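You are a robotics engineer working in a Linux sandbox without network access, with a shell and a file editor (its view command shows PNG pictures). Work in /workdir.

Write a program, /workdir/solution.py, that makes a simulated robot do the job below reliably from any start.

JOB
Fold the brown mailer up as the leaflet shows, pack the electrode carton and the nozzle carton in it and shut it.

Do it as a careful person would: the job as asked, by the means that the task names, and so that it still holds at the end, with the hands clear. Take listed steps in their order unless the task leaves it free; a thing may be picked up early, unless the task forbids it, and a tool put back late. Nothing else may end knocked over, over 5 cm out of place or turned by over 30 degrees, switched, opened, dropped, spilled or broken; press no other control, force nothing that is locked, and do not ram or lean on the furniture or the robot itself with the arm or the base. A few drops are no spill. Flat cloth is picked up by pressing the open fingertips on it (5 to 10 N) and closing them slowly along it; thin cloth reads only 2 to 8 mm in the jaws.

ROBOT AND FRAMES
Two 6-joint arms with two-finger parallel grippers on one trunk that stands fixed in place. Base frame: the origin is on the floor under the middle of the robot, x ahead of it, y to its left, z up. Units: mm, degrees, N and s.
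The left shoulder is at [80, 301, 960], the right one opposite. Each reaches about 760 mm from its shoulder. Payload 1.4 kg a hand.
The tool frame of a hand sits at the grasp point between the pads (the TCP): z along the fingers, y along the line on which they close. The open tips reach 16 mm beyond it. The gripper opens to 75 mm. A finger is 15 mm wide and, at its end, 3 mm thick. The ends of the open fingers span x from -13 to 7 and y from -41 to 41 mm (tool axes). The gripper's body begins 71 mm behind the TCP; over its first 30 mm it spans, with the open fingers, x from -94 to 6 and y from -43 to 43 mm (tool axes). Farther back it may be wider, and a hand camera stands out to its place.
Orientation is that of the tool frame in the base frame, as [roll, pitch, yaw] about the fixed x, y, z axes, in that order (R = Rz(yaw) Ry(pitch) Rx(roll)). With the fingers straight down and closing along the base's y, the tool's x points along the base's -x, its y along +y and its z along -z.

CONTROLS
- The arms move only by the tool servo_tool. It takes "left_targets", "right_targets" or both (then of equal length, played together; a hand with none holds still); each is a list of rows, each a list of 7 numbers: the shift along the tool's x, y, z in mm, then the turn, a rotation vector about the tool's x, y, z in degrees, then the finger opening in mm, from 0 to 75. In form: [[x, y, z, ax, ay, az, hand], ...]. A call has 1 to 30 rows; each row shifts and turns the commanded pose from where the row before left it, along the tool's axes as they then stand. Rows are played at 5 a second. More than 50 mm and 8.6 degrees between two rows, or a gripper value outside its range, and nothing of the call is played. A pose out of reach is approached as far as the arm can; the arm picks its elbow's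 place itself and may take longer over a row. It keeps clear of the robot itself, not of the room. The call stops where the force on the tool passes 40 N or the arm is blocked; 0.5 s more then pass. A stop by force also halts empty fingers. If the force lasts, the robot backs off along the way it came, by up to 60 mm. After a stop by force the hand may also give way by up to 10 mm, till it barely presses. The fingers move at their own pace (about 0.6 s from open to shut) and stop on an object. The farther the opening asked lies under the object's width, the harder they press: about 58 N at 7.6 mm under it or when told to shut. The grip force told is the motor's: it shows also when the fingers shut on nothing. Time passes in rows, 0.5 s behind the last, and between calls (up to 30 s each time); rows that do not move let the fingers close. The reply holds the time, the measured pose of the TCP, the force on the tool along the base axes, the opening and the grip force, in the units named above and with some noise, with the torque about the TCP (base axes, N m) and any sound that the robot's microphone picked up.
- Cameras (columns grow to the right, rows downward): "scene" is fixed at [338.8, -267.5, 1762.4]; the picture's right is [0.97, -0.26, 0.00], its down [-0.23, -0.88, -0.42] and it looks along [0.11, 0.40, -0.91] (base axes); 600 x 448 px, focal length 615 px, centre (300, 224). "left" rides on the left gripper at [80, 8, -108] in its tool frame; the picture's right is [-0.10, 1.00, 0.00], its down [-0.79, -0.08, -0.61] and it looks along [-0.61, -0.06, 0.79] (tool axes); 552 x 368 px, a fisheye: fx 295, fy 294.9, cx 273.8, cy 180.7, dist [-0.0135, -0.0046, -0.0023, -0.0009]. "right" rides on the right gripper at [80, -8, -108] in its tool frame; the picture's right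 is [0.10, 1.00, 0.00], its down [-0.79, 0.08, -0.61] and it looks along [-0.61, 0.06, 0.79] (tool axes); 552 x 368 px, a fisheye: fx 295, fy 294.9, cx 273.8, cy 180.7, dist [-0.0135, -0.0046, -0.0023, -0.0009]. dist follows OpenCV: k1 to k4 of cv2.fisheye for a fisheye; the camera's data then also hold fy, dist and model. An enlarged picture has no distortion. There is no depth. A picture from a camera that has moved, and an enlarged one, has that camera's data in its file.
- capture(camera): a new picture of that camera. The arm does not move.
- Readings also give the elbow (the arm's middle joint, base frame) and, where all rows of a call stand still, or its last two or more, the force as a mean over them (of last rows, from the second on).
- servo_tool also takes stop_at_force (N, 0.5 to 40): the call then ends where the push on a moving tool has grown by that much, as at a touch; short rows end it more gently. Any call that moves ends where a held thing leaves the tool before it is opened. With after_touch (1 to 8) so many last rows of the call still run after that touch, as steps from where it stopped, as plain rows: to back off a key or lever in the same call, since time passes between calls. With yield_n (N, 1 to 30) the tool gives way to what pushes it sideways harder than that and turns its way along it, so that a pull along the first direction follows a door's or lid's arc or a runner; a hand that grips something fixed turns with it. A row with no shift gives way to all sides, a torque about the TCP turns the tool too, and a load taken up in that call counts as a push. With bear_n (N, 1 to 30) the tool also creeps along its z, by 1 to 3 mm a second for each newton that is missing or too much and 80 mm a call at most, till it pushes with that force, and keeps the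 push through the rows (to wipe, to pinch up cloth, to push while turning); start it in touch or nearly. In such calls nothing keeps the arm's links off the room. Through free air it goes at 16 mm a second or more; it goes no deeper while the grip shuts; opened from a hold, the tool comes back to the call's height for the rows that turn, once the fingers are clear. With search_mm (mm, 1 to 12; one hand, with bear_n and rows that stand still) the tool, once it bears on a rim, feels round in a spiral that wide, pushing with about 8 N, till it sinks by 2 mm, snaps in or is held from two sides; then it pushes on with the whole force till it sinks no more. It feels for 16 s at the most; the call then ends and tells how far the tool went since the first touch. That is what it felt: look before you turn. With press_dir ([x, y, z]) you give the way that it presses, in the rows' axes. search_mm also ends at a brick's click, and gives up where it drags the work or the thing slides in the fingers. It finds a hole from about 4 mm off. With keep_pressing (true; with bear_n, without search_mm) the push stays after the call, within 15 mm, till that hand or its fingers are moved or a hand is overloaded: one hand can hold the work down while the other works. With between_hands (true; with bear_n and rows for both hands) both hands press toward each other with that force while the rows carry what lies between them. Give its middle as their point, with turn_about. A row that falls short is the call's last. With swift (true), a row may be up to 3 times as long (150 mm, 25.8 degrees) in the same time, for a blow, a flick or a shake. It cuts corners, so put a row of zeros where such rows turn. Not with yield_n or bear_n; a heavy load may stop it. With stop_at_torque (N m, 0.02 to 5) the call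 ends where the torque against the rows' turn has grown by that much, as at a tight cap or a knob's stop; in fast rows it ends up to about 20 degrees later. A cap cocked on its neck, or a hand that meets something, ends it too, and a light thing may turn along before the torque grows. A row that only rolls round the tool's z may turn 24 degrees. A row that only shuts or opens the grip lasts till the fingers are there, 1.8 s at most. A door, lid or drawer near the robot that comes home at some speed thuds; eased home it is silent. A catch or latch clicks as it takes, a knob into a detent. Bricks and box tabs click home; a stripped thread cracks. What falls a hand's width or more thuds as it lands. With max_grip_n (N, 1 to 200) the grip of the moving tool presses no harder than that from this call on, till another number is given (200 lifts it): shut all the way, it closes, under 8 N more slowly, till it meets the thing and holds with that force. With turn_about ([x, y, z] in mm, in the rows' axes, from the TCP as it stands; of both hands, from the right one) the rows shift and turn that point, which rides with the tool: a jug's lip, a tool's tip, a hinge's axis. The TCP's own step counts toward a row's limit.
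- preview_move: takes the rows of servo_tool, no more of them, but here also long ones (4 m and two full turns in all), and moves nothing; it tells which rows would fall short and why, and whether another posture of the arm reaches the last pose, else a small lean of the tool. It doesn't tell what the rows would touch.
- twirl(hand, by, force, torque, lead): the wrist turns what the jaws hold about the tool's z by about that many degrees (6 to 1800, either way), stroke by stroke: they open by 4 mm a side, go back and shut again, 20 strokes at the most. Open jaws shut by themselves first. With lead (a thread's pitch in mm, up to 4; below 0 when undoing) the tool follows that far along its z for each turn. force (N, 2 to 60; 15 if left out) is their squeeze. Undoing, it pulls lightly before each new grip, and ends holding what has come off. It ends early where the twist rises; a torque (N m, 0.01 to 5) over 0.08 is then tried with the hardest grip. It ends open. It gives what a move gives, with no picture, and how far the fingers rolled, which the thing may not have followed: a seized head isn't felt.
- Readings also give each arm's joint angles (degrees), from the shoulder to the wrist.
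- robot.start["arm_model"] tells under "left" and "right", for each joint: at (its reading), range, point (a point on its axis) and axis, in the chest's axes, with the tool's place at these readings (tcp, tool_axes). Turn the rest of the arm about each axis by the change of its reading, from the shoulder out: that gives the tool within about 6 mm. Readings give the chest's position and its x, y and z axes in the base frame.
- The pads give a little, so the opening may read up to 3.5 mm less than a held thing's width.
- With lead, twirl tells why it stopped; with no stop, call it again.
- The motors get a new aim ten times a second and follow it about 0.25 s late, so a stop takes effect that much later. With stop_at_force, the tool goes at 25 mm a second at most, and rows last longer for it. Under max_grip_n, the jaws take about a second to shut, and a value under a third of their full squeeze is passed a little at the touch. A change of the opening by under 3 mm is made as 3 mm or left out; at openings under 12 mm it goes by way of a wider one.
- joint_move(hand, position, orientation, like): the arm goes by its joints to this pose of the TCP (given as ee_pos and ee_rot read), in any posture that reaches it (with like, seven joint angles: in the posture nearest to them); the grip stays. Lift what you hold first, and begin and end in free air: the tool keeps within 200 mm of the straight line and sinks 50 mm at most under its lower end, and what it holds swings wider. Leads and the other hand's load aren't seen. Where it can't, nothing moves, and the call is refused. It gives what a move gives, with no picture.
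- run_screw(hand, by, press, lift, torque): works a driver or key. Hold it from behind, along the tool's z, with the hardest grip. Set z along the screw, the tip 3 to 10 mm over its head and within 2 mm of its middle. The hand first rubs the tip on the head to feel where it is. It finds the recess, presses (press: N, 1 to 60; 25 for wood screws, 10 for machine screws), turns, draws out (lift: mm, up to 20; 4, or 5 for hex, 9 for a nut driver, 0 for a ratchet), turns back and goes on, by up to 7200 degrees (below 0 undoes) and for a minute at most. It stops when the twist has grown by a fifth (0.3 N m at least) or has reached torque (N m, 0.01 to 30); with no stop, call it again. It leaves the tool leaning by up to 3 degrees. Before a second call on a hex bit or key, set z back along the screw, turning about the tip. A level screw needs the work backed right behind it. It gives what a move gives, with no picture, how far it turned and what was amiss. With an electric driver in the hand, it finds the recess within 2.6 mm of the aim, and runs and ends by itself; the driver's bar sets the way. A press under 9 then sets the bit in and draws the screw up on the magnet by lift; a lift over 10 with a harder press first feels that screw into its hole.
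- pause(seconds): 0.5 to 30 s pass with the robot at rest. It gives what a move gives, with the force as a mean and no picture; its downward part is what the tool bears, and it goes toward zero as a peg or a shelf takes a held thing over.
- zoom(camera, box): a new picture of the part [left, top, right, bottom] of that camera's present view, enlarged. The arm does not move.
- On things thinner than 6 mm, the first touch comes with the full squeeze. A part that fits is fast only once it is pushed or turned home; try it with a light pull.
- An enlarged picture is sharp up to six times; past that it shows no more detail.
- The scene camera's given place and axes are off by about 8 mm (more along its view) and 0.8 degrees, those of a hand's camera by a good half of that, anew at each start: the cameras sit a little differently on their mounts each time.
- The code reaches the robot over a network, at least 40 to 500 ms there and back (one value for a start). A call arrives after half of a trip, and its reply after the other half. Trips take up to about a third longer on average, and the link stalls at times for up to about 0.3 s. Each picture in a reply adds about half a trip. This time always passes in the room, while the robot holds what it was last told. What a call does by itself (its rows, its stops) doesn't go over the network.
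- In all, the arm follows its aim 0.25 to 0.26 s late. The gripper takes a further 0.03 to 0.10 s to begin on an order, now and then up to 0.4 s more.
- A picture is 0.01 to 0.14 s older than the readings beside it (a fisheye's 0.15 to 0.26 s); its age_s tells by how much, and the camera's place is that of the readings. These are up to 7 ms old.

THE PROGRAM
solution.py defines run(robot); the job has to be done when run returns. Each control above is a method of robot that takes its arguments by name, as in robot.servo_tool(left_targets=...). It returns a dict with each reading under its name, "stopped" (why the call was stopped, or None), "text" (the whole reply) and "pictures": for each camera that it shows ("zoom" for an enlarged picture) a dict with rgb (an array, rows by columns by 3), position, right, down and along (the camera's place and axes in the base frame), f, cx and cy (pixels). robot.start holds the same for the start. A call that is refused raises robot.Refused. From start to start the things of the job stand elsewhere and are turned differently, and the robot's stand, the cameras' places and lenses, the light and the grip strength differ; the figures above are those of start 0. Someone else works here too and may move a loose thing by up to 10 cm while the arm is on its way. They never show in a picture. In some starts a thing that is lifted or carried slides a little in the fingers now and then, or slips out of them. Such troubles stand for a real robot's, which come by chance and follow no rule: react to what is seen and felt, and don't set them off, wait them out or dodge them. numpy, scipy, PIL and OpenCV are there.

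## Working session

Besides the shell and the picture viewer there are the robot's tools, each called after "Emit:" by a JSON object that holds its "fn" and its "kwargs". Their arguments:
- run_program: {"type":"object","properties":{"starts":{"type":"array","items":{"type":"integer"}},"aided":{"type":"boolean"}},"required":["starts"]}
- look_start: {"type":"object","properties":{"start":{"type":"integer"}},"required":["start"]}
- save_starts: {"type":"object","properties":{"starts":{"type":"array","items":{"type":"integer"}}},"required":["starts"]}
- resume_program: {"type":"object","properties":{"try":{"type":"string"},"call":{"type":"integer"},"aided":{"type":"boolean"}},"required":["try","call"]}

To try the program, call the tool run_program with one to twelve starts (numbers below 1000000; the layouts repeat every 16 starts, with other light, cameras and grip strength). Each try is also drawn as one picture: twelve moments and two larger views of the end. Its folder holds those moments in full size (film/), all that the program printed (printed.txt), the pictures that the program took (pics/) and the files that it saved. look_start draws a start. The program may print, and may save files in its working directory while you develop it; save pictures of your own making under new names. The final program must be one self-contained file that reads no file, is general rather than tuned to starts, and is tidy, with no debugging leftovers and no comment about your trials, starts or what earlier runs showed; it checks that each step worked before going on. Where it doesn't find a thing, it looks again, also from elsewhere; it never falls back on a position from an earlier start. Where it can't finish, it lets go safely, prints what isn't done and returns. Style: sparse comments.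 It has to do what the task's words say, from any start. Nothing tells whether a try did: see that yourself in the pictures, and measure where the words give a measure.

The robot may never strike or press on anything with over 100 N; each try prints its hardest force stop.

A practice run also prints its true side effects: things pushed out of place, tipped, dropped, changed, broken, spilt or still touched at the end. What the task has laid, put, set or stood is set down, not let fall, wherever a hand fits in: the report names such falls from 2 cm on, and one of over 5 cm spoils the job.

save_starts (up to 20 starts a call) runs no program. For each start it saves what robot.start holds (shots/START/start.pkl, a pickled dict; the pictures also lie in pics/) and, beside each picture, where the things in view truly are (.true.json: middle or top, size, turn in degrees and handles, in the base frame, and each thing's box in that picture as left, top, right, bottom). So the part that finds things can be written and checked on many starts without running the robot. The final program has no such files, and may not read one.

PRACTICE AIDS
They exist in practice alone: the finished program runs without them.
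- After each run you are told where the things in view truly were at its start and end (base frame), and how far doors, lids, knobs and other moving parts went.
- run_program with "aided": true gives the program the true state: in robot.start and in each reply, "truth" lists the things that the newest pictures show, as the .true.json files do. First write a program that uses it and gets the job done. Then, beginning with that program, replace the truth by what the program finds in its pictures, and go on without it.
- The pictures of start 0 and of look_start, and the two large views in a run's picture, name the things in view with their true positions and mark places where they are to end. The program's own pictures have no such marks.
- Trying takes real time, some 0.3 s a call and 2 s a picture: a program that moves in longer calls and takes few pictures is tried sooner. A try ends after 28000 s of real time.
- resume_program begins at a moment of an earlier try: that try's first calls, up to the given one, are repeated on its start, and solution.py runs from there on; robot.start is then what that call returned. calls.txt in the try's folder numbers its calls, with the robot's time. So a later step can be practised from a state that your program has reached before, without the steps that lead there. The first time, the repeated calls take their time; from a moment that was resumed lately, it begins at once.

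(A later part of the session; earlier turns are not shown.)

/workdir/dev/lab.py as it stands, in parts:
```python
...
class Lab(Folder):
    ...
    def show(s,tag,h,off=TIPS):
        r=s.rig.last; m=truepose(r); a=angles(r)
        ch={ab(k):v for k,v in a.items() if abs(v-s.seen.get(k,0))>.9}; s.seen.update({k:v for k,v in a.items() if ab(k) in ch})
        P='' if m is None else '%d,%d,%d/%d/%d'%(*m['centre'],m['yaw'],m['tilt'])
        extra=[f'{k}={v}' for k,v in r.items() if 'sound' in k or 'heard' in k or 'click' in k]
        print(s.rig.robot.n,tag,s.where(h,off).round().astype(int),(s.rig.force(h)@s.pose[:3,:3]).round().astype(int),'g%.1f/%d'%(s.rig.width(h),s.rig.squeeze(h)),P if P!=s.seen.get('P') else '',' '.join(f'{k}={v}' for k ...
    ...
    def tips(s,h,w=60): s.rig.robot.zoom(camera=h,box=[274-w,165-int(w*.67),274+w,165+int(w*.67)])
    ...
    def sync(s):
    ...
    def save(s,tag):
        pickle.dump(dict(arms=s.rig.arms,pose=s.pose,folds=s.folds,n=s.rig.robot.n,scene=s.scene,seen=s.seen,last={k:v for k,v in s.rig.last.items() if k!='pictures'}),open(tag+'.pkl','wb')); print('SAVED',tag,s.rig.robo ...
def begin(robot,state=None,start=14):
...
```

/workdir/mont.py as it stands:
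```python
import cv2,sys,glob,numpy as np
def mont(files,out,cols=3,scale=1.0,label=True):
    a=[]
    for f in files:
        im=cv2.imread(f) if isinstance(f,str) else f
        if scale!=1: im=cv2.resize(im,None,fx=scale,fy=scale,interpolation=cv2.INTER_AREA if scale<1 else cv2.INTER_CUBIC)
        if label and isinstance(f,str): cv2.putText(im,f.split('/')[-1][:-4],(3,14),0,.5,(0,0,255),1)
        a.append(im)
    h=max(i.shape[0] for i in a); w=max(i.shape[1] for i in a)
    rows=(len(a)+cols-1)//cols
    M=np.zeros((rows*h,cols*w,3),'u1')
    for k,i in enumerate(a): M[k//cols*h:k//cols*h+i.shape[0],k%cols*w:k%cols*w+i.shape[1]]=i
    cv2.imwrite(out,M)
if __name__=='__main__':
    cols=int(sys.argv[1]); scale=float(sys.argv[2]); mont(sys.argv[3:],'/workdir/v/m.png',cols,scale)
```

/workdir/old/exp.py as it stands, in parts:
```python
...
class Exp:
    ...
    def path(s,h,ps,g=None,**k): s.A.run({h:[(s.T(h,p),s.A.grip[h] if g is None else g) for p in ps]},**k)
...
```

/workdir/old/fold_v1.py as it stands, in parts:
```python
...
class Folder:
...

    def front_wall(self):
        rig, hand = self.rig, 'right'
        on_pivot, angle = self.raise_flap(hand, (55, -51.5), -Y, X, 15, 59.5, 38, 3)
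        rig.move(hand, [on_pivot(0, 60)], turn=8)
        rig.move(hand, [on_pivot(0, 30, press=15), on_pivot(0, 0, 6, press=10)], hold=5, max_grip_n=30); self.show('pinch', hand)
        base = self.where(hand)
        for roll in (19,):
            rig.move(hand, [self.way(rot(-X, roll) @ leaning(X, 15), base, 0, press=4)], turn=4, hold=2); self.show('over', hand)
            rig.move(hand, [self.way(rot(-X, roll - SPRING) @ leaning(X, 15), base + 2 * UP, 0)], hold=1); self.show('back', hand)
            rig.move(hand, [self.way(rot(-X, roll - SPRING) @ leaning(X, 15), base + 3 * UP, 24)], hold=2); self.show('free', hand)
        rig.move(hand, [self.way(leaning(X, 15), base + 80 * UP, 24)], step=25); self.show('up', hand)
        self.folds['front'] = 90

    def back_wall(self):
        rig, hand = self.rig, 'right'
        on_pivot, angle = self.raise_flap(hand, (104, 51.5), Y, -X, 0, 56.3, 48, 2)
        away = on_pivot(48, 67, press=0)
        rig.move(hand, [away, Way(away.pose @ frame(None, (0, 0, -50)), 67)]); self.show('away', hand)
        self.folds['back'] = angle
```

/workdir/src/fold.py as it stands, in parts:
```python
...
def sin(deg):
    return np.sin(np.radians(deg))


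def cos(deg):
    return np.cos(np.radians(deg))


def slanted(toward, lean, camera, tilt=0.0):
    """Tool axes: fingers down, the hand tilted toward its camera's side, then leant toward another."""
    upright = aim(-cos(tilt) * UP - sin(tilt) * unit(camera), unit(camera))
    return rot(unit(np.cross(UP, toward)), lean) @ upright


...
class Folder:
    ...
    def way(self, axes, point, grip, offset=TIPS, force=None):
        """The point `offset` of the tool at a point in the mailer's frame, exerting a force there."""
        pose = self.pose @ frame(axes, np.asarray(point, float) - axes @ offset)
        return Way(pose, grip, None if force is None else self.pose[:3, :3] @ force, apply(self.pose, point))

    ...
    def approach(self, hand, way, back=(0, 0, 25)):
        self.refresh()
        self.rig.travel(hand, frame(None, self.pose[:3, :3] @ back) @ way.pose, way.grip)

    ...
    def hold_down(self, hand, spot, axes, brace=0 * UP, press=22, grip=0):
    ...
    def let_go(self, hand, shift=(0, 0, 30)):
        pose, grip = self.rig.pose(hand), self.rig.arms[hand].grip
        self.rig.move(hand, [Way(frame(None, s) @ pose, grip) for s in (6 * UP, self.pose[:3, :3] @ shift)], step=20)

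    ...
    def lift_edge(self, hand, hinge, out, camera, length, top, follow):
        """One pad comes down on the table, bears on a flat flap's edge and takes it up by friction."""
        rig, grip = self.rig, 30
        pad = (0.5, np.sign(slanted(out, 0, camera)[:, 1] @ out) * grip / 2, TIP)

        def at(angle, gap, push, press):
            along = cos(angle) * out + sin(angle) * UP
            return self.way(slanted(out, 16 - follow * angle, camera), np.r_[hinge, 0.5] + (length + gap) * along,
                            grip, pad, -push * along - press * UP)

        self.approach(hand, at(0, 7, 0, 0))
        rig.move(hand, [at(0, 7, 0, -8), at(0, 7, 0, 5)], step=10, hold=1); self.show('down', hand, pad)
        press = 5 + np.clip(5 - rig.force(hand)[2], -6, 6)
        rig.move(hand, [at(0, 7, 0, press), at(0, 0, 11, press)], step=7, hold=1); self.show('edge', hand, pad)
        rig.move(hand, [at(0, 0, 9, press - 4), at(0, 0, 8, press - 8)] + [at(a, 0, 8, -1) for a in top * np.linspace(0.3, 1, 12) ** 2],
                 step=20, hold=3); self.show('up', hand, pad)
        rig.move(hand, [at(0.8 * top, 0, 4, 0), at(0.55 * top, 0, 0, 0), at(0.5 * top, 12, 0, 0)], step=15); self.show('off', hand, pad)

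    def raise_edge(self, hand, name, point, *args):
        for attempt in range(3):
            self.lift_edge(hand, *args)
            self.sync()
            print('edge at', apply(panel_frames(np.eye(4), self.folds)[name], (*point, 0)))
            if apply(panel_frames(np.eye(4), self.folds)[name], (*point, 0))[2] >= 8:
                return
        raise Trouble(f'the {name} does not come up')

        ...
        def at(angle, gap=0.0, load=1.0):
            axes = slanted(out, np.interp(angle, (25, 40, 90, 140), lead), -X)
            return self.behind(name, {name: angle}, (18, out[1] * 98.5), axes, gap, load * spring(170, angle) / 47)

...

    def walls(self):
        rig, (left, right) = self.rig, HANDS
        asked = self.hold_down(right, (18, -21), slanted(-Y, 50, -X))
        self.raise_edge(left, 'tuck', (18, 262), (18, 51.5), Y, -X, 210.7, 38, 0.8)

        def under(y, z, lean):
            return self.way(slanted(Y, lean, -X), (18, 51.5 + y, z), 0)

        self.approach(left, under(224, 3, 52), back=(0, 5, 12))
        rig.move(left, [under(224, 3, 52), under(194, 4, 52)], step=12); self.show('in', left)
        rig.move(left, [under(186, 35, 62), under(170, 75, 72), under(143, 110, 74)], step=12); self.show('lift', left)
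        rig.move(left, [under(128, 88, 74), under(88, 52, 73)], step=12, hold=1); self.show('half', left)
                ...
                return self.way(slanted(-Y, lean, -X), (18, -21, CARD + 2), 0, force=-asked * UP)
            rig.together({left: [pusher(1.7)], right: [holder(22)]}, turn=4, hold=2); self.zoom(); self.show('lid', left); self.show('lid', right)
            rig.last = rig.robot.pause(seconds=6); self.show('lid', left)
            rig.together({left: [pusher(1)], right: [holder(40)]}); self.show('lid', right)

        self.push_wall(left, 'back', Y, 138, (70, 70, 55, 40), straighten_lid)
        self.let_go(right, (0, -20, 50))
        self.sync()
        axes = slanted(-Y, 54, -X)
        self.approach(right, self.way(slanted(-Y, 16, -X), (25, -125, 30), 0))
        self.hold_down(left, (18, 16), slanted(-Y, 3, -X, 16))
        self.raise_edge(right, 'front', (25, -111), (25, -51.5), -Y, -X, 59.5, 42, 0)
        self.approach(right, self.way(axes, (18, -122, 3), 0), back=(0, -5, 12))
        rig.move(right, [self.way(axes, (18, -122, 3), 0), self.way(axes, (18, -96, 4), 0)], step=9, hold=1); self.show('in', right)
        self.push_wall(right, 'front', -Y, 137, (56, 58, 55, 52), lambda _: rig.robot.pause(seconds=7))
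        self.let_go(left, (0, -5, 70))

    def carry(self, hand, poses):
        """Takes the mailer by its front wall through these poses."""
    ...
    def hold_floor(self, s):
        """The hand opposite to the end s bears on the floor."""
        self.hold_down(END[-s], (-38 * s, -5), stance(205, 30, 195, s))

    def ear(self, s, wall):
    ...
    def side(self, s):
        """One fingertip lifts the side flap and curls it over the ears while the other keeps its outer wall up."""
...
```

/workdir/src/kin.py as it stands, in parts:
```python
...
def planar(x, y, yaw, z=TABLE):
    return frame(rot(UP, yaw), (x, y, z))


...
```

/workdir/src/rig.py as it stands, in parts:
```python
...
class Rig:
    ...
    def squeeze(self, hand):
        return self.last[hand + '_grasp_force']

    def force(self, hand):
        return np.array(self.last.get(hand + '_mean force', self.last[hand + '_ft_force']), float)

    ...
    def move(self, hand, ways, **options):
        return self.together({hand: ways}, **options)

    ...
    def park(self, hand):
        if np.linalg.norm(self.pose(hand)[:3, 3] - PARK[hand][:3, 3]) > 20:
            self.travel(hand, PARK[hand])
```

Emit:
{"fn": "resume_program", "kwargs": {"try": "030_start14", "call": 36, "aided": true}}

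```text
start 14: the program ran to its end; ended at 147 s after 43 calls; force stops 0; side effects: sp box is still touched; picture: runs/040_start14/film.png
truly, at the start (base frame, mm): brown mailer middle [374.0, 60.0, 741.0], turned -86.0 degrees; electrode carton middle [340.0, 415.0, 748.0], turned 61.0 degrees; brown mailer inside top [378.0, 61.0, 743.0], turned -86.0 degrees; nozzle carton middle [440.0, -198.0, 748.0], turned 62.0 degrees; brown mailer left wall top middle [362.0, 211.0, 741.0], turned to -0.0 degrees (shut 90.0, open 0.0); brown mailer left outer wall middle [365.0, 178.0, 741.0], turned to -0.0 degrees (shut 90.0, open 0.0); brown mailer right front ear middle [303.0, -53.0, 741.0], turned to -0.0 degrees (shut 90.0, open 0.0); brown mailer left inner wall middle [360.0, 243.0, 741.0], turned to -0.0 degrees (shut 90.0, open 0.0); brown mailer left front ear middle [286.0, 161.0, 741.0], turned to -0.0 degrees (shut 90.0, open 0.0); brown mailer left back ear middle [445.0, 174.0, 741.0], turned to 0.0 degrees (shut 90.0, open 0.0); brown mailer front wall middle [293.0, 54.0, 741.0], turned to 0.0 degrees (shut 90.0, open 0.0); brown mailer right outer wall middle [383.0, -57.0, 741.0], turned to -0.0 degrees (shut 90.0, open 0.0); brown mailer right wall top middle [385.0, -90.0, 741.0], turned to -0.0 degrees (shut 90.0, open 0.0); brown mailer right inner wall middle [388.0, -122.0, 741.0], turned to -0.0 degrees (shut 90.0, open 0.0); brown mailer back wall middle [455.0, 67.0, 741.0], turned to -0.0 degrees (shut 90.0, open 0.0); brown mailer left lid wing middle [526.0, 171.0, 741.0], turned to 0.0 degrees (shut 90.0, open 0.0)
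truly, at the end (base frame, mm): brown mailer middle [363.0, -40.0, 741.0], turned -2.0 degrees; electrode carton middle [340.0, 415.0, 748.0], turned 61.0 degrees; brown mailer inside top [363.0, -36.0, 743.0], turned -2.0 degrees; nozzle carton middle [401.0, -374.0, 748.0], turned 0.0 degrees; brown mailer front wall middle [359.0, -121.0, 741.0], turned to 0.0 degrees (shut 90.0, open 0.0); brown mailer back wall middle [366.0, 41.0, 741.0], turned to 0.0 degrees (shut 90.0, open 0.0); brown mailer right front ear middle [467.0, -124.0, 742.0], turned to 0.1 degrees (shut 90.0, open 0.0); brown mailer right outer wall middle [481.0, -45.0, 742.0], turned to 0.0 degrees (shut 90.0, open 0.0); brown mailer right back ear middle [473.0, 35.0, 742.0], turned to 0.6 degrees (shut 90.0, open 0.0); brown mailer left outer wall middle [245.0, -35.0, 742.0], turned to 0.0 degrees (shut 90.0, open 0.0); brown mailer left back ear middle [259.0, 44.0, 742.0], turned to 0.2 degrees (shut 90.0, open 0.0); brown mailer left front ear middle [252.0, -115.0, 742.0], turned to 0.1 degrees (shut 90.0, open 0.0); brown mailer right wall top middle [513.0, -46.0, 742.0], turned to 0.2 degrees (shut 90.0, open 0.0); brown mailer lid middle [369.0, 120.0, 742.0], turned to -0.0 degrees (shut 90.0, open 0.0); brown mailer left wall top middle [212.0, -34.0, 742.0], turned to 0.2 degrees (shut 90.0, open 0.0); brown mailer right lid wing middle [468.0, 117.0, 742.0], turned to 0.5 degrees (shut 90.0, open 0.0)
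truly, parts that move: brown mailer left wall top turns from 90 (shut) to 0 (open) degrees: -0 at the start, -0 to 0.3 on the way, 0.2 at the end; brown mailer left outer wall turns from 90 (shut) to 0 (open) degrees: -0 at the start, -0 to 0.1 on the way, 0 at the end; brown mailer right front ear turns from 90 (shut) to 0 (open) degrees: -0 at the start, -0 to 0.1 on the way, 0.1 at the end; brown mailer left inner wall turns from 90 (shut) to 0 (open) degrees: -0 at the start, -0 to -0 on the way, -0 at the end; brown mailer left front ear turns from 90 (shut) to 0 (open) degrees: -0 at the start, -0 to 0.1 on the way, 0.1 at the end; brown mailer left back ear turns from 90 (shut) to 0 (open) degrees: 0 at the start, 0 to 0.2 on the way, 0.2 at the end; brown mailer front wall turns from 90 (shut) to 0 (open) degrees: 0 at the start, 0 to 10.5 on the way, 0 at the end; brown mailer right outer wall turns from 90 (shut) to 0 (open) degrees: -0 at the start, -0 to -0 on the way, 0 at the end
39 hold [13 11  4] [ 0  1 24] g0.0/45 362,-40,741/-3/0 
--- 16 11 8 4
42 edge [  27 -107    1] [ 2 -9  5] g30.5/3  
42 hold [13 11  4] [ 0  2 23] g0.0/45  
43 12 [ 29 -94  17] [ 0  0 -1] g30.0/0  
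44 off [  25 -121    7] [2 1 0] g30.0/0  
--- 16 11 8 2
47 edge [  25 -107    1] [ 2 -7  4] g30.5/2  
47 hold [13 11  4] [ 0  1 23] g0.0/45  
48 12 [ 30 -93  18] [ 0  0 -1] g30.0/0  
49 off [  26 -121    7] [ 0 -1  0] g30.0/0  
--- 16 12 12 4
52 edge [  25 -107    1] [ 3 -8  4] g30.5/3  
52 hold [13 11  4] [-1  1 24] g0.0/45  
53 12 [  25 -106   13] [ 0 -6 -4] g30.5/3  front=10.5
54 off [  26 -121    7] [1 1 0] g30.0/0  front=0.0
--- 16 12 12 2
57 edge [  25 -107    1] [ 0 -9  4] g30.5/3  
57 hold [13 11  4] [ 0  3 23] g0.0/46  
58 12 [  26 -106   12] [-1 -6 -3] g30.5/2 362,-40,741/-2/0 front=10.4
59 off [  26 -122    7] [0 0 1] g30.0/0 363,-40,741/-2/0 front=0.0
--- 16 15 14 4
62 edge [  26 -106    1] [ -1 -11   4] g30.8/4  
62 hold [13 11  4] [-1  4 23] g0.0/45  
63 12 [  26 -106   12] [ 0 -7 -3] g30.5/4  front=10.0
64 off [  25 -122    6] [-1  0  0] g30.0/0  front=0.0
--- 16 15 14 2
67 edge [  25 -106    1] [  0 -12   4] g30.8/4  
67 hold [13 12  4] [-1  2 23] g0.0/45  
68 12 [  25 -105   13] [ 0 -9 -3] g30.8/4  front=10.2
69 off [  26 -122    7] [-1  0  1] g30.0/0  front=0.0
--- 12 13 13 2
72 edge [  50 -106    1] [  2 -10   4] g30.8/3  
72 hold [13 12  4] [-1  2 23] g0.0/45  
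73 12 [  51 -105   12] [ 0 -8 -4] g30.8/4  front=10.3
74 off [  50 -123    7] [ 4  2 -2] g30.0/0  front=0.0
--- 22 13 13 2
77 edge [  24 -107    2] [ -2 -10   4] g30.5/3  
77 hold [13 12  4] [-1  2 23] g0.0/45  
78 12 [  25 -106   12] [-1 -7 -2] g30.5/3  front=9.6
79 off [  24 -121    7] [1 1 0] g30.0/0  front=0.0
```

```bash
cd /workdir; python3 - <<'E'
s=open('src/fold.py').read()
a=s.index("        rig.move(hand, [at(0, 7, 0, -8), at(0, 7, 0, 5)]"); b=s.index("    def raise_edge")
s=s[:a]+"""        rig.move(hand, [at(0, 7, 0, -8), at(0, 7, 0, 6)], step=10, hold=1); self.show('down', hand, pad)
        press = 6 + np.clip(5 - rig.force(hand)[2], -6, 6)
        rig.move(hand, [at(0, 7, 0, press), at(0, 0, 14, press)], step=7, hold=1); self.show('edge', hand, pad)
        rise = [at(a, 0, np.interp(a, (4, 15), (14, 14 - 8 * follow)), -1) for a in top * np.linspace(0.25, 1, 12) ** 2]
        rig.move(hand, [at(0, 0, 14, press - 4), at(0, 0, 14, press - 7)] + rise, step=20, hold=3); self.show('up', hand, pad)
        rig.move(hand, [at(0.8 * top, 0, 4, 0), at(0.55 * top, 0, 0, 0), at(0.5 * top, 12, 0, 0)], step=15); self.show('off', hand, pad)

"""+s[b:]
s=s.replace("self.hold_down(left, (18, 16), slanted(-Y, 3, -X, 16))","self.hold_down(left, (18, 20), slanted(-Y, 3, -X, 16), -5 * Y)")
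s=s.replace("210.7, 38, 0.8","210.7, 35, 0.8")
open('src/fold.py','w').write(s)
E
cat > solution.py <<'E'
import sys; sys.path.insert(0,'/workdir/dev')
from lab import *
def run(robot):
    J=begin(robot,'/workdir/runs/030_start14/poseA.pkl'); rig=J.rig; L,R=HANDS
    J.walls(); rig.park(R); J.sync(); J.save('walls')
    J.carry(L,[planar(365,-20,-45),planar(405,0,-90)]); rig.park(L); J.sync(); J.show('B',L); J.save('poseB')
    for s in (1,-1):
        J.hold_floor(s); J.ear(s,'back'); J.sync(); J.ear(s,'front'); J.sync(); J.show('ears',L)
        if s==1: J.let_go(L,(-30,0,70)); rig.park(L)
    J.save('ears')
    J.side(-1); rig.park(L); J.sync(); J.save('side1')
E
```

```text
(no output)
```

Emit:
{"fn": "resume_program", "kwargs": {"try": "030_start14", "call": 36, "aided": true}}

```text
start 14: the program crashed; ended at 182 s after 51 calls; force stops 0; side effects: sp box is still touched; picture: runs/041_start14/film.png
truly, at the start (base frame, mm): brown mailer middle [374.0, 60.0, 741.0], turned -86.0 degrees; electrode carton middle [340.0, 415.0, 748.0], turned 61.0 degrees; brown mailer inside top [378.0, 61.0, 743.0], turned -86.0 degrees; nozzle carton middle [440.0, -198.0, 748.0], turned 62.0 degrees; brown mailer left wall top middle [362.0, 211.0, 741.0], turned to -0.0 degrees (shut 90.0, open 0.0); brown mailer left outer wall middle [365.0, 178.0, 741.0], turned to -0.0 degrees (shut 90.0, open 0.0); brown mailer right front ear middle [303.0, -53.0, 741.0], turned to -0.0 degrees (shut 90.0, open 0.0); brown mailer left inner wall middle [360.0, 243.0, 741.0], turned to -0.0 degrees (shut 90.0, open 0.0); brown mailer left front ear middle [286.0, 161.0, 741.0], turned to -0.0 degrees (shut 90.0, open 0.0); brown mailer left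 back ear middle [445.0, 174.0, 741.0], turned to 0.0 degrees (shut 90.0, open 0.0); brown mailer front wall middle [293.0, 54.0, 741.0], turned to 0.0 degrees (shut 90.0, open 0.0); brown mailer right outer wall middle [383.0, -57.0, 741.0], turned to -0.0 degrees (shut 90.0, open 0.0); brown mailer right wall top middle [385.0, -90.0, 741.0], turned to -0.0 degrees (shut 90.0, open 0.0); brown mailer right inner wall middle [388.0, -122.0, 741.0], turned to -0.0 degrees (shut 90.0, open 0.0); brown mailer back wall middle [455.0, 67.0, 741.0], turned to -0.0 degrees (shut 90.0, open 0.0); brown mailer left lid wing middle [526.0, 171.0, 741.0], turned to 0.0 degrees (shut 90.0, open 0.0)
truly, at the end (base frame, mm): brown mailer middle [363.0, -32.0, 741.0], turned 3.0 degrees; electrode carton middle [340.0, 415.0, 748.0], turned 61.0 degrees; brown mailer inside top [363.0, -28.0, 743.0], turned 3.0 degrees; nozzle carton middle [401.0, -374.0, 748.0], turned 0.0 degrees; brown mailer back wall middle [360.0, 23.0, 771.0], turned to 82.1 degrees (shut 90.0, open 0.0); brown mailer front wall middle [368.0, -113.0, 742.0], turned to 0.1 degrees (shut 90.0, open 0.0); brown mailer right front ear middle [475.0, -106.0, 742.0], turned to 0.2 degrees (shut 90.0, open 0.0); brown mailer right back ear middle [467.0, 31.0, 769.0], turned to -4.8 degrees (shut 90.0, open 0.0); brown mailer lid middle [360.0, 36.0, 849.0], turned to -1.9 degrees (shut 90.0, open 0.0); brown mailer right outer wall middle [481.0, -26.0, 742.0], turned to 0.5 degrees (shut 90.0, open 0.0); brown mailer left back ear middle [253.0, 19.0, 769.0], turned to -4.8 degrees (shut 90.0, open 0.0); brown mailer right lid wing middle [458.0, 42.0, 849.0], turned to -0.8 degrees (shut 90.0, open 0.0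); brown mailer left outer wall middle [245.0, -38.0, 742.0], turned to 0.3 degrees (shut 90.0, open 0.0); brown mailer right wall top middle [514.0, -24.0, 742.0], turned to 0.1 degrees (shut 90.0, open 0.0); brown mailer left front ear middle [260.0, -117.0, 742.0], turned to 0.2 degrees (shut 90.0, open 0.0); brown mailer left lid wing middle [261.0, 30.0, 849.0], turned to 0.5 degrees (shut 90.0, open 0.0)
truly, parts that move: brown mailer left wall top turns from 90 (shut) to 0 (open) degrees: -0 at the start, -0 to 0.3 on the way, 0.3 at the end; brown mailer left outer wall turns from 90 (shut) to 0 (open) degrees: -0 at the start, -0 to 0.6 on the way, 0.3 at the end; brown mailer right front ear turns from 90 (shut) to 0 (open) degrees: -0 at the start, -0 to 0.2 on the way, 0.2 at the end; brown mailer left inner wall turns from 90 (shut) to 0 (open) degrees: -0 at the start, -0 to -0 on the way, -0 at the end; brown mailer left front ear turns from 90 (shut) to 0 (open) degrees: -0 at the start, -0 to 0.2 on the way, 0.2 at the end; brown mailer left back ear turns from 90 (shut) to 0 (open) degrees: 0 at the start, -16.3 to 0.2 on the way, -4.8 at the end; brown mailer front wall turns from 90 (shut) to 0 (open) degrees: 0 at the start, 0 to 1.2 on the way, 0.1 at the end; brown mailer right outer wall turns from 90 (shut) to 0 (open) degrees: -0 at the start, -0 to 0.8 on the way, 0.5 at the end
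4  1] g30.2/1  tuck=5.5 lid=28.4 back=15.0
50 off [ 19 262  69] [ 1 -1  1] g30.0/0  tuck=0.9 lid=7.7 back=-0.0
edge at [ 18.  260.7  21.2]
53 in [ 18 245   5] [ 2  1 -1] g0.0/45  
54 lift [ 19 194 108] [-2 -1  1] g0.0/45  lid=27.3 back=18.0
55 half [ 20 138  54] [1 2 1] g0.0/45 362,-39,741/-3/0 lid=44.5 back=11.1
56 arc [ 19  51 106] [1 2 0] g0.0/45  lid=52.1 back=65.3
57 deep [19 99 23] [-1  1  2] g0.0/45  back=28.8 lid=25.3
58 top [17 17 37] [-2  7  6] g0.0/45  back=135.7 lid=9.6 Rbe=-2.3 Lbe=-2.3
60 lid [17 18 34] [2 8 9] g0.0/45 365,-35,741/3/0 back=142.1 lid=-22.3 Rbe=-15.1 Lbe=-15.1 tuck=-0.1
60 lid [ 23 -31  -1] [ 3 -9 27] g0.0/39  
61 lid [17 18 34] [2 8 9] g0.0/45 364,-35,741/3/0 Rbe=-16.3 Lbe=-16.3
62 lid [ 22 -30  -3] [  2 -12  29] g0.0/40  front=1.2 lid=-4.9
62 held [17 18 35] [0 6 4] g0.0/44  
63 off [19 74 45] [-2  0  1] g0.0/45 364,-34,741/3/0 back=82.7 lid=-1.9 Rbe=-4.8 Lbe=-4.8
69 hold [16 16  4] [-1  5 22] g0.0/45 363,-32,741/3/0 
71 down [  27 -119    0] [ 3 -1  6] g30.0/0  
72 edge [  27 -106    2] [ -1 -10   3] g30.8/4  
73 up [ 29 -75  41] [ 0  0 -1] g30.0/0  front=0.0
74 off [  26 -117   28] [-2  0  0] g30.0/0  
edge at [  25. -111.    0.]
77 down [  26 -118    0] [1 0 5] g30.0/0  
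78 edge [  25 -106    1] [ -1 -11   2] g30.8/4  
79 up [ 29 -76  41] [ 2  0 -1] g30.0/0  
80 off [  25 -117   27] [0 0 0] g30.0/0  
edge at [  25.  -111.     0.6]
83 down [  26 -119    0] [2 0 5] g30.0/0  
84 edge [  24 -106    1] [  0 -10   3] g30.8/4  
85 up [ 29 -76  42] [-2 -1  0] g30.0/0  
86 off [  25 -117   28] [2 0 0] g30.0/0  
edge at [  25.  -111.     0.1]
Traceback (most recent call last):
  File "solution.py", line 5, in run
    J.walls(); rig.park(R); J.sync(); J.save('walls')
    ~~~~~~~^^
  File "/workdir/src/fold.py", line 211, in walls
    self.raise_edge(right, 'front', (25, -111), (25, -51.5), -Y, -X, 59.5, 42, 0)
    ~~~~~~~~~~~~~~~^^^^^^^^^^^^^^^^^^^^^^^^^^^^^^^^^^^^^^^^^^^^^^^^^^^^^^^^^^^^^^
  File "/workdir/dev/lab.py", line 33, in raise_edge
    def raise_edge(s,h,n,*a): s.pried=n; Folder.raise_edge(s,h,n,*a)
                                         ~~~~~~~~~~~~~~~~~^^^^^^^^^^
  File "/workdir/src/fold.py", line 167, in raise_edge
    raise Trouble(f'the {name} does not come up')
rig.Trouble: the front does not come up
```

```bash
cd /workdir; cat > solution.py <<'E'
import sys; sys.path.insert(0,'/workdir/dev')
from lab import *
def lift(J,hand,hinge,out,camera,length,lean,push,follow,x=25,pic=False):
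    rig, grip = J.rig, 30
    pad = (0.5, np.sign(slanted(out, 0, camera)[:, 1] @ out) * grip / 2, TIP)
    def at(angle, gap, push, press):
        along = cos(angle) * out + sin(angle) * UP
        return J.way(slanted(out, lean-follow*angle, camera), np.r_[x,hinge[1], 0.5] + (length + gap) * along, grip, pad, -push * along - press * UP)
    print('---',lean,push,follow)
    J.approach(hand, at(0, 7, 0, 0))
    rig.move(hand, [at(0, 7, 0, -8), at(0, 7, 0, 6)], step=10, hold=1)
    rig.move(hand, [at(0, 0, push, 6)], step=7, hold=1); J.show('edge', hand, pad)
    rig.move(hand, [at(0, 0, push, 2), at(0, 0, push, -1)]+[at(a, 0, push, -1) for a in (2,4,6)],hold=0); J.show('6', hand, pad)
    for a in range(10,43,4):
        rig.move(hand, [at(a-2, 0, push, -1),at(a, 0, push, -1)]); J.show(str(a), hand, pad)
        if pic: J.tips(hand)
        if rig.squeeze(hand)<1: break
    rig.move(hand, [at(.8*a,0,2,0),at(.5*a, 12, 0, 0)], step=15); J.show('off', hand, pad)
    return a>40
def run(robot):
    J=begin(robot,(41,69)); rig=J.rig; L,R=HANDS
    for v in ((16,14,0,25,True),(16,14,-1),(24,14,.5)):
        if lift(J,R,(25,-51.5),-Y,-X,59.5,*v): break
E
```

```text
(no output)
```

Emit:
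{"fn": "resume_program", "kwargs": {"try": "041_start14", "call": 69, "aided": true}}

```text
start 14: the program ran to its end; ended at 169 s after 23 calls; force stops 0; side effects: sp box is still touched; picture: runs/042_start14/film.png
truly, at the start (base frame, mm): brown mailer middle [374.0, 60.0, 741.0], turned -86.0 degrees; electrode carton middle [340.0, 415.0, 748.0], turned 61.0 degrees; brown mailer inside top [378.0, 61.0, 743.0], turned -86.0 degrees; nozzle carton middle [440.0, -198.0, 748.0], turned 62.0 degrees; brown mailer left wall top middle [362.0, 211.0, 741.0], turned to -0.0 degrees (shut 90.0, open 0.0); brown mailer left outer wall middle [365.0, 178.0, 741.0], turned to -0.0 degrees (shut 90.0, open 0.0); brown mailer right front ear middle [303.0, -53.0, 741.0], turned to -0.0 degrees (shut 90.0, open 0.0); brown mailer left inner wall middle [360.0, 243.0, 741.0], turned to -0.0 degrees (shut 90.0, open 0.0); brown mailer left front ear middle [286.0, 161.0, 741.0], turned to -0.0 degrees (shut 90.0, open 0.0); brown mailer left back ear middle [445.0, 174.0, 741.0], turned to 0.0 degrees (shut 90.0, open 0.0); brown mailer front wall middle [293.0, 54.0, 741.0], turned to 0.0 degrees (shut 90.0, open 0.0); brown mailer right outer wall middle [383.0, -57.0, 741.0], turned to -0.0 degrees (shut 90.0, open 0.0); brown mailer right wall top middle [385.0, -90.0, 741.0], turned to -0.0 degrees (shut 90.0, open 0.0); brown mailer right inner wall middle [388.0, -122.0, 741.0], turned to -0.0 degrees (shut 90.0, open 0.0); brown mailer back wall middle [455.0, 67.0, 741.0], turned to -0.0 degrees (shut 90.0, open 0.0); brown mailer left lid wing middle [526.0, 171.0, 741.0], turned to 0.0 degrees (shut 90.0, open 0.0)
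truly, at the end (base frame, mm): brown mailer middle [363.0, -32.0, 741.0], turned 3.0 degrees; electrode carton middle [340.0, 415.0, 748.0], turned 61.0 degrees; brown mailer inside top [363.0, -28.0, 743.0], turned 3.0 degrees; nozzle carton middle [401.0, -374.0, 748.0], turned 0.0 degrees; brown mailer back wall middle [360.0, 24.0, 771.0], turned to 82.1 degrees (shut 90.0, open 0.0); brown mailer front wall middle [368.0, -112.0, 748.0], turned to 13.1 degrees (shut 90.0, open 0.0); brown mailer right front ear middle [475.0, -105.0, 748.0], turned to 0.2 degrees (shut 90.0, open 0.0); brown mailer right back ear middle [467.0, 31.0, 769.0], turned to -4.8 degrees (shut 90.0, open 0.0); brown mailer lid middle [359.0, 36.0, 849.0], turned to -1.9 degrees (shut 90.0, open 0.0); brown mailer right outer wall middle [481.0, -25.0, 742.0], turned to 0.5 degrees (shut 90.0, open 0.0); brown mailer left back ear middle [253.0, 19.0, 769.0], turned to -4.8 degrees (shut 90.0, open 0.0); brown mailer right lid wing middle [458.0, 42.0, 849.0], turned to -0.8 degrees (shut 90.0, open 0.0); brown mailer left outer wall middle [245.0, -38.0, 742.0], turned to 0.4 degrees (shut 90.0, open 0.0); brown mailer right wall top middle [514.0, -24.0, 742.0], turned to 0.1 degrees (shut 90.0, open 0.0); brown mailer left front ear middle [260.0, -116.0, 748.0], turned to 0.2 degrees (shut 90.0, open 0.0); brown mailer left lid wing middle [261.0, 31.0, 849.0], turned to 0.5 degrees (shut 90.0, open 0.0)
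truly, parts that move: brown mailer left wall top turns from 90 (shut) to 0 (open) degrees: -0 at the start, -0 to 0.3 on the way, 0.3 at the end; brown mailer left outer wall turns from 90 (shut) to 0 (open) degrees: -0 at the start, -0 to 0.6 on the way, 0.4 at the end; brown mailer right front ear turns from 90 (shut) to 0 (open) degrees: -0 at the start, -0 to 0.2 on the way, 0.2 at the end; brown mailer left inner wall turns from 90 (shut) to 0 (open) degrees: -0 at the start, -0 to -0 on the way, -0 at the end; brown mailer left front ear turns from 90 (shut) to 0 (open) degrees: -0 at the start, -0 to 0.2 on the way, 0.2 at the end; brown mailer left back ear turns from 90 (shut) to 0 (open) degrees: 0 at the start, -16.3 to 0.2 on the way, -4.8 at the end; brown mailer front wall turns from 90 (shut) to 0 (open) degrees: 0 at the start, 0 to 35.4 on the way, 13.1 at the end; brown mailer right outer wall turns from 90 (shut) to 0 (open) degrees: -0 at the start, -0 to 0.8 on the way, 0.5 at the end
--- 16 14 0
72 edge [  27 -106    1] [ -3 -11   3] g30.8/4 363,-32,741/3/0 
73 6 [  27 -106    8] [ 2 -7 -3] g30.5/3  front=6.6
74 10 [  27 -105   12] [-2 -8 -2] g30.8/3  front=11.2
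76 14 [  28 -105   15] [ 4 -7 -3] g30.8/4  front=13.7
78 18 [  28 -104   16] [ 0 -6 -3] g30.5/3  front=15.2
80 22 [  28 -103   20] [ 0 -6 -3] g30.5/4  front=19.4
82 26 [  28 -103   23] [ 1 -7 -3] g30.5/3  front=22.1
84 30 [  28 -101   27] [ 4 -5 -4] g30.5/3  front=26.1
86 34 [ 28 -99  30] [ 1 -7 -3] g30.5/3  front=29.6
88 38 [ 28 -98  32] [ 1 -6 -2] g30.5/3  front=31.6
90 42 [ 28 -96  35] [ 0 -6 -2] g30.5/2  front=35.4
92 off [  25 -118   29] [0 0 1] g30.0/0  front=13.1
```

```bash
cd /workdir; python3 - <<'E'
s=open('src/fold.py').read()
s=s.replace("rise = [at(a, 0, np.interp(a, (4, 15), (14, 14 - 8 * follow)), -1) for a in top * np.linspace(0.25, 1, 12) ** 2]",
"rise = [at(a, 0, np.interp(a, (3, 18), (14, 18 - 13 * follow)), -1) for a in np.linspace(0, top, 20)[1:]]")
s=s.replace("[at(0.8 * top, 0, 4, 0), at(0.55 * top, 0, 0, 0), at(0.5 * top, 12, 0, 0)], step=15)","[at(0.8 * top, 0, 6, 0), at(0.5 * top, 0, 2, 0), at(0.45 * top, 12, 0, 0)], step=12)")
a=s.index("        axes = slanted(-Y, 54, -X)\n")
s=s[:a]+"\n    def front_wall(self):\n        rig, (left, right) = self.rig, HANDS\n"+s[a:]
s=s.replace("def walls(self)","def back_wall(self)")
open('src/fold.py','w').write(s)
E
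cat > solution.py <<'E'
import sys; sys.path.insert(0,'/workdir/dev')
from lab import *
def run(robot):
    J=begin(robot,(41,66)); rig=J.rig; L,R=HANDS; J.sync()
    J.front_wall(); rig.park(R); J.sync(); J.save('walls')
    J.carry(L,[planar(365,-20,-45),planar(405,0,-90)]); rig.park(L); J.sync(); J.show('B',L); J.save('poseB')
    for s in (1,-1):
        J.hold_floor(s); J.ear(s,'back'); J.sync(); J.ear(s,'front'); J.sync(); J.show('ears',L)
        if s==1: J.let_go(L,(-30,0,70)); rig.park(L)
    J.save('ears')
    J.side(-1); rig.park(L); J.sync(); J.save('side1')
E
sed -n 62,70p runs/041_start14/calls.txt | cut -c1-150
```

```text
62 134.0 s servo_tool
63 136.5 s servo_tool
64 137.7 s servo_tool
65 139.3 s servo_tool
66 139.5 s zoom
67 141.0 s servo_tool
68 147.8 s servo_tool
69 149.8 s servo_tool
70 150.9 s servo_tool
```

Emit:
{"fn": "resume_program", "kwargs": {"try": "041_start14", "call": 66, "aided": true}}

```text
start 14: the program ran to its end; ended at 373 s after 106 calls; force stops 3, the hardest at 52 N; side effects: none; picture: runs/043_start14/film.png
truly, at the start (base frame, mm): brown mailer middle [374.0, 60.0, 741.0], turned -86.0 degrees; electrode carton middle [340.0, 415.0, 748.0], turned 61.0 degrees; brown mailer inside top [378.0, 61.0, 743.0], turned -86.0 degrees; nozzle carton middle [440.0, -198.0, 748.0], turned 62.0 degrees; brown mailer left wall top middle [362.0, 211.0, 741.0], turned to -0.0 degrees (shut 90.0, open 0.0); brown mailer left outer wall middle [365.0, 178.0, 741.0], turned to -0.0 degrees (shut 90.0, open 0.0); brown mailer right front ear middle [303.0, -53.0, 741.0], turned to -0.0 degrees (shut 90.0, open 0.0); brown mailer left inner wall middle [360.0, 243.0, 741.0], turned to -0.0 degrees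 (shut 90.0, open 0.0); brown mailer left front ear middle [286.0, 161.0, 741.0], turned to -0.0 degrees (shut 90.0, open 0.0); brown mailer left back ear middle [445.0, 174.0, 741.0], turned to 0.0 degrees (shut 90.0, open 0.0); brown mailer front wall middle [293.0, 54.0, 741.0], turned to 0.0 degrees (shut 90.0, open 0.0); brown mailer right outer wall middle [383.0, -57.0, 741.0], turned to -0.0 degrees (shut 90.0, open 0.0); brown mailer right wall top middle [385.0, -90.0, 741.0], turned to -0.0 degrees (shut 90.0, open 0.0); brown mailer right inner wall middle [388.0, -122.0, 741.0], turned to -0.0 degrees (shut 90.0, open 0.0); brown mailer back wall middle [455.0, 67.0, 741.0], turned to -0.0 degrees (shut 90.0, open 0.0); brown mailer left lid wing middle [526.0, 171.0, 741.0], turned to 0.0 degrees (shut 90.0, open 0.0)
truly, at the end (base frame, mm): brown mailer middle [404.0, 4.0, 741.0], turned -87.0 degrees; electrode carton middle [340.0, 415.0, 748.0], turned 61.0 degrees; brown mailer inside top [408.0, 4.0, 743.0], turned -87.0 degrees; nozzle carton middle [401.0, -374.0, 748.0], turned 0.0 degrees; brown mailer right front ear middle [364.0, -90.0, 776.0], turned to 73.1 degrees (shut 90.0, open 0.0); brown mailer right outer wall middle [410.0, -114.0, 742.0], turned to 0.6 degrees (shut 90.0, open 0.0); brown mailer right back ear middle [453.0, -85.0, 776.0], turned to 73.7 degrees (shut 90.0, open 0.0); brown mailer front wall middle [339.0, 0.0, 768.0], turned to 63.6 degrees (shut 90.0, open 0.0); brown mailer back wall middle [468.0, 7.0, 768.0], turned to 63.7 degrees (shut 90.0, open 0.0); brown mailer right wall top middle [412.0, -147.0, 742.0], turned to 0.1 degrees (shut 90.0, open 0.0); brown mailer right inner wall middle [414.0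, -179.0, 742.0], turned to -0.1 degrees (shut 90.0, open 0.0); brown mailer right lid wing middle [510.0, -89.0, 839.0], turned to -0.7 degrees (shut 90.0, open 0.0); brown mailer left front ear middle [355.0, 92.0, 776.0], turned to 75.3 degrees (shut 90.0, open 0.0); brown mailer lid middle [505.0, 9.0, 839.0], turned to -1.6 degrees (shut 90.0, open 0.0); brown mailer left back ear middle [443.0, 96.0, 776.0], turned to 76.6 degrees (shut 90.0, open 0.0); brown mailer left outer wall middle [398.0, 108.0, 766.0], turned to 57.2 degrees (shut 90.0, open 0.0)
truly, parts that move: brown mailer left wall top turns from 90 (shut) to 0 (open) degrees: -0 at the start, -1.4 to 70.1 on the way, 23.7 at the end; brown mailer left outer wall turns from 90 (shut) to 0 (open) degrees: -0 at the start, -0 to 101.4 on the way, 57.2 at the end; brown mailer right front ear turns from 90 (shut) to 0 (open) degrees: -0 at the start, -0.7 to 128.9 on the way, 73.1 at the end; brown mailer left inner wall turns from 90 (shut) to 0 (open) degrees: -0 at the start, -1.6 to 124.7 on the way, 69.4 at the end; brown mailer left front ear turns from 90 (shut) to 0 (open) degrees: -0 at the start, -0.7 to 132.5 on the way, 75.3 at the end; brown mailer left back ear turns from 90 (shut) to 0 (open) degrees: 0 at the start, -16.3 to 134.4 on the way, 76.6 at the end; brown mailer front wall turns from 90 (shut) to 0 (open) degrees: 0 at the start, 0 to 134.6 on the way, 63.6 at the end; brown mailer right outer wall turns from 90 (shut) to 0 (open) degrees: -0 at the start, -0 to 0.9 on the way, 0.6 at the end
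     5. ]
148 down [-218  -19    1] [0 1 3] g30.0/0  
149 edge [-207  -20    1] [-10   0   4] g30.8/4  
150 up [-166  -19   82] [-4 -3  0] g30.2/1  Linner=13.2 Ltop=32.2 Louter=23.7
151 off [-214  -18   47] [0 0 0] g30.0/0 404,0,741/-89/0 Linner=0.9 Ltop=12.9 Louter=7.0
edge at [-207.9  -20.    30.2]
154 in [-193  -10    6] [-1  2 -1] g0.0/45  
155 (15, 35) [-173   -8   42] [-2  1 -2] g0.0/45  Linner=4.8 Ltop=20.1 Louter=17.1
156 (35, 48) [-146   -7   72] [0 0 0] g0.0/45  Ltop=22.1 Louter=42.4
157 (52, 66) [-110   -7   86] [-2  0  0] g0.0/45  Louter=68.1 Lfe=79.4 Lbe=78.7
158 (62, 80) [-99  -9  66] [-2 -1  3] g46.4/0  Ltop=21.2 Louter=84.6 Lfe=87.1 Lbe=86.9
159 (78, 80) [-81  -9  66] [-2 -1 -1] g46.2/0  Ltop=27.1 Linner=6.9 Louter=97.8 Lfe=110.4 Lbe=108.9
160 (90, 85) [-64  -7  66] [-3  1 -1] g46.2/0  Ltop=48.7 Linner=10.5 Louter=100.2 Lfe=119.4 Lbe=117.9 front=66.7
162 (90, 110) [-61  -6  60] [-4 -2  3] g40.2/0  Ltop=70.1 front=64.5 back=64.0
163 (90, 135) [-62  -6  54] [-4 -5 17] g33.5/9  Ltop=60.2 Linner=40.0 Louter=101.4 Lbe=119.6
INTERRUPTED stopped in row 4 (left hand): the force on the tool passed its limit at 44 N (the readings are from after the stop); the commanded pose is now the measured one []
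164 (90, 160) [-68  -5  53] [-8 -8 21] g25.9/34  Ltop=9.7 Linner=104.7 Louter=99.9 Lfe=110.2 Lbe=110.0 front=61.7 back=61.4
INTERRUPTED stopped in row 3 (left hand): the force on the tool passed its limit at 52 N (the readings are from after the stop); the commanded pose is now the measured one []
166 18 [-71  -5  54] [-5 -4 18] g23.8/55 405,0,741/-90/0 Ltop=2.9 Linner=114.9 Louter=97.4 Lfe=104.7 Lbe=104.6
INTERRUPTED stopped in row 3 (left hand): the force on the tool passed its limit at 49 N (the readings are from after the stop); the commanded pose is now the measured one []
167 shut [-71  -2  55] [-5 -4 11] g22.1/32 409,-3,741/-90/0 Ltop=-1.4 Linner=124.7 Louter=94.3 Lfe=98.3 Lbe=98.2 front=60.8
st position: [-0.2, -0.0, 959.9]
chest axes: [[1.0, 0.0, 0.0002], [0.0, 1.0, 0.0], [-0.0002, 0.0, 1.0]]
stops so far: 3, the hardest at 52 N
stopped in row 3 (left hand): the force on the tool passed its limit at 49 N (the readings are from after the stop); the commanded pose is now the measured one
169 open [-80  -6  27] [2 0 4] g30.5/0 409,-3,741/-89/0 Linner=113.8 Louter=89.4 Lfe=89.1 Ltop=45.0 Lbe=89.1 front=62.1
170 away [-85 -28  86] [1 2 0] g30.5/0 404,3,741/-87/0 Linner=69.4 Ltop=23.7 Lfe=77.0 front=63.6 Louter=66.6 back=63.7 Lbe=77.0
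SAVED side1 172
```

```bash
cd /workdir; head -62 runs/043_start14/printed.txt | cut -c1-170; python3 mont.py 3 1 $(ls runs/043_start14/pics/*zoom*.png | tail -6)
```

```text
70 hold [15 16  4] [ 0  1 24] g0.0/45 363,-32,741/3/0 
72 down [  27 -119    0] [3 1 6] g30.0/0  
73 edge [  26 -106    1] [  2 -11   3] g30.8/4  
74 up [ 30 -71  40] [ 1  1 -1] g30.0/0  front=5.6
75 off [  26 -118   25] [ 3  0 -1] g30.0/0  
edge at [  25.  -110.9    5.8]
78 down [  26 -119    0] [-1  0  5] g30.0/0  
79 edge [  26 -105    1] [ 3 -9  3] g30.8/3  
80 up [ 27 -92  35] [ 1 -6  0] g30.5/2  front=41.1
81 off [  25 -120   24] [1 1 0] g30.0/0  front=18.0
edge at [  25.  -108.6   18.5]
84 in [ 17 -97   5] [0 0 0] g0.0/45  
85 top [ 17 -19  35] [-2 -3  4] g0.0/45  front=134.3
86 held [ 17 -19  35] [-2 -3  4] g0.0/45  
87 off [ 18 -77  45] [-2  1  2] g0.0/45  front=79.2
SAVED walls 91
carry [-25.  -58.2  36.4] 43.11013023825447
94 pinch [-25 -57  41] [ 1 -2  1] g2.7/31 363,-33,742/3/0 front=84.4 back=80.7
95 carried [-11  54  47] [ 2 -3 -1] g2.7/30 403,-3,746/-90/4 front=81.0
99 set [-22 -56  44] [-2 -2  1] g29.7/0 402,-1,741/-90/0 front=79.3 back=79.1
102 B [-440 -131  215] [ 1  0 -1] g29.7/0  
SAVED poseB 102
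104 hold [-40 -10   2] [-3 -3 28] g0.0/44  
105 hold [-38  -8   5] [-5 -4 23] g0.0/45  
108 top [62 33 39] [ 1 -1  1] g0.0/45  Rbe=130.0 back=71.4
109 off [114  32  35] [-1 -3  1] g0.0/45  Rbe=73.9
114 top [ 65 -29  37] [ 1 -1  1] g0.0/45  Rfe=128.9 front=69.9
115 off [112 -30  35] [-1  2 -2] g0.0/45 403,-1,741/-90/0 Rfe=73.3
117 ears [-38  -8   5] [-5 -2 24] g0.0/45  
121 hold [ 44 -10   1] [ 4 -5 29] g0.0/45 402,-1,741/-90/0 
122 hold [43 -9  3] [ 5 -4 21] g0.0/45  
125 top [-59  37  42] [-1 -1  1] g0.0/45 403,-1,741/-90/0 Lbe=134.4 back=66.1
126 off [-111   39   39] [ 1 -4  3] g0.0/44  Lbe=76.6
131 top [-62 -36  42] [-1  1  0] g0.0/45  Lfe=132.5 front=68.0
132 off [-109  -36   39] [0 0 0] g0.0/45  Lfe=75.3
134 ears [-133  -34   56] [ 0  1 -1] g0.0/44  
SAVED ears 134
136 down [-218  -19    1] [1 0 2] g30.0/0  
137 edge [-206  -20    1] [-10   2   6] g30.5/3  
138 up [-160  -14   80] [-2 -3  0] g30.0/0  Linner=-1.3
139 off [-214  -19   47] [ 1  3 -1] g30.0/0  
edge at [-212.   -20.     0.1]
142 down [-217  -20    1] [1 0 3] g30.0/0 404,0,741/-90/0 
143 edge [-206  -20    1] [-11  -1   4] g30.8/4  
144 up [-159  -15   80] [-1 -2  0] g30.0/0  Ltop=5.7
145 off [-214  -19   46] [ 1  1 -1] g30.0/0  
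edge at [-211.9  -20.     5. ]
148 down [-218  -19    1] [0 1 3] g30.0/0  
149 edge [-207  -20    1] [-10   0   4] g30.8/4  
150 up [-166  -19   82] [-4 -3  0] g30.2/1  Linner=13.2 Ltop=32.2 Louter=23.7
151 off [-214  -18   47] [0 0 0] g30.0/0 404,0,741/-89/0 Linner=0.9 Ltop=12.9 Louter=7.0
edge at [-207.9  -20.    30.2]
154 in [-193  -10    6] [-1  2 -1] g0.0/45  
155 (15, 35) [-173   -8   42] [-2  1 -2] g0.0/45  Linner=4.8 Ltop=20.1 Louter=17.1
156 (35, 48) [-146   -7   72] [0 0 0] g0.0/45  Ltop=22.1 Louter=42.4
157 (52, 66) [-110   -7   86] [-2  0  0] g0.0/45  Louter=68.1 Lfe=79.4 Lbe=78.7
158 (62, 80) [-99  -9  66] [-2 -1  3] g46.4/0  Ltop=21.2 Louter=84.6 Lfe=87.1 Lbe=86.9
159 (78, 80) [-81  -9  66] [-2 -1 -1] g46.2/0  Ltop=27.1 Linner=6.9 Louter=97.8 Lfe=110.4 Lbe=108.9
160 (90, 85) [-64  -7  66] [-3  1 -1] g46.2/0  Ltop=48.7 Linner=10.5 Louter=100.2 Lfe=119.4 Lbe=117.9 front=66.7
162 (90, 110) [-61  -6  60] [-4 -2  3] g40.2/0  Ltop=70.1 front=64.5 back=64.0
163 (90, 135) [-62  -6  54] [-4 -5 17] g33.5/9  Ltop=60.2 Linner=40.0 Louter=101.4 Lbe=119.6
INTERRUPTED stopped in row 4 (left hand): the force on the tool passed its limit at 44 N (the readings are from after the stop); the commanded pose is now the measured on
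```

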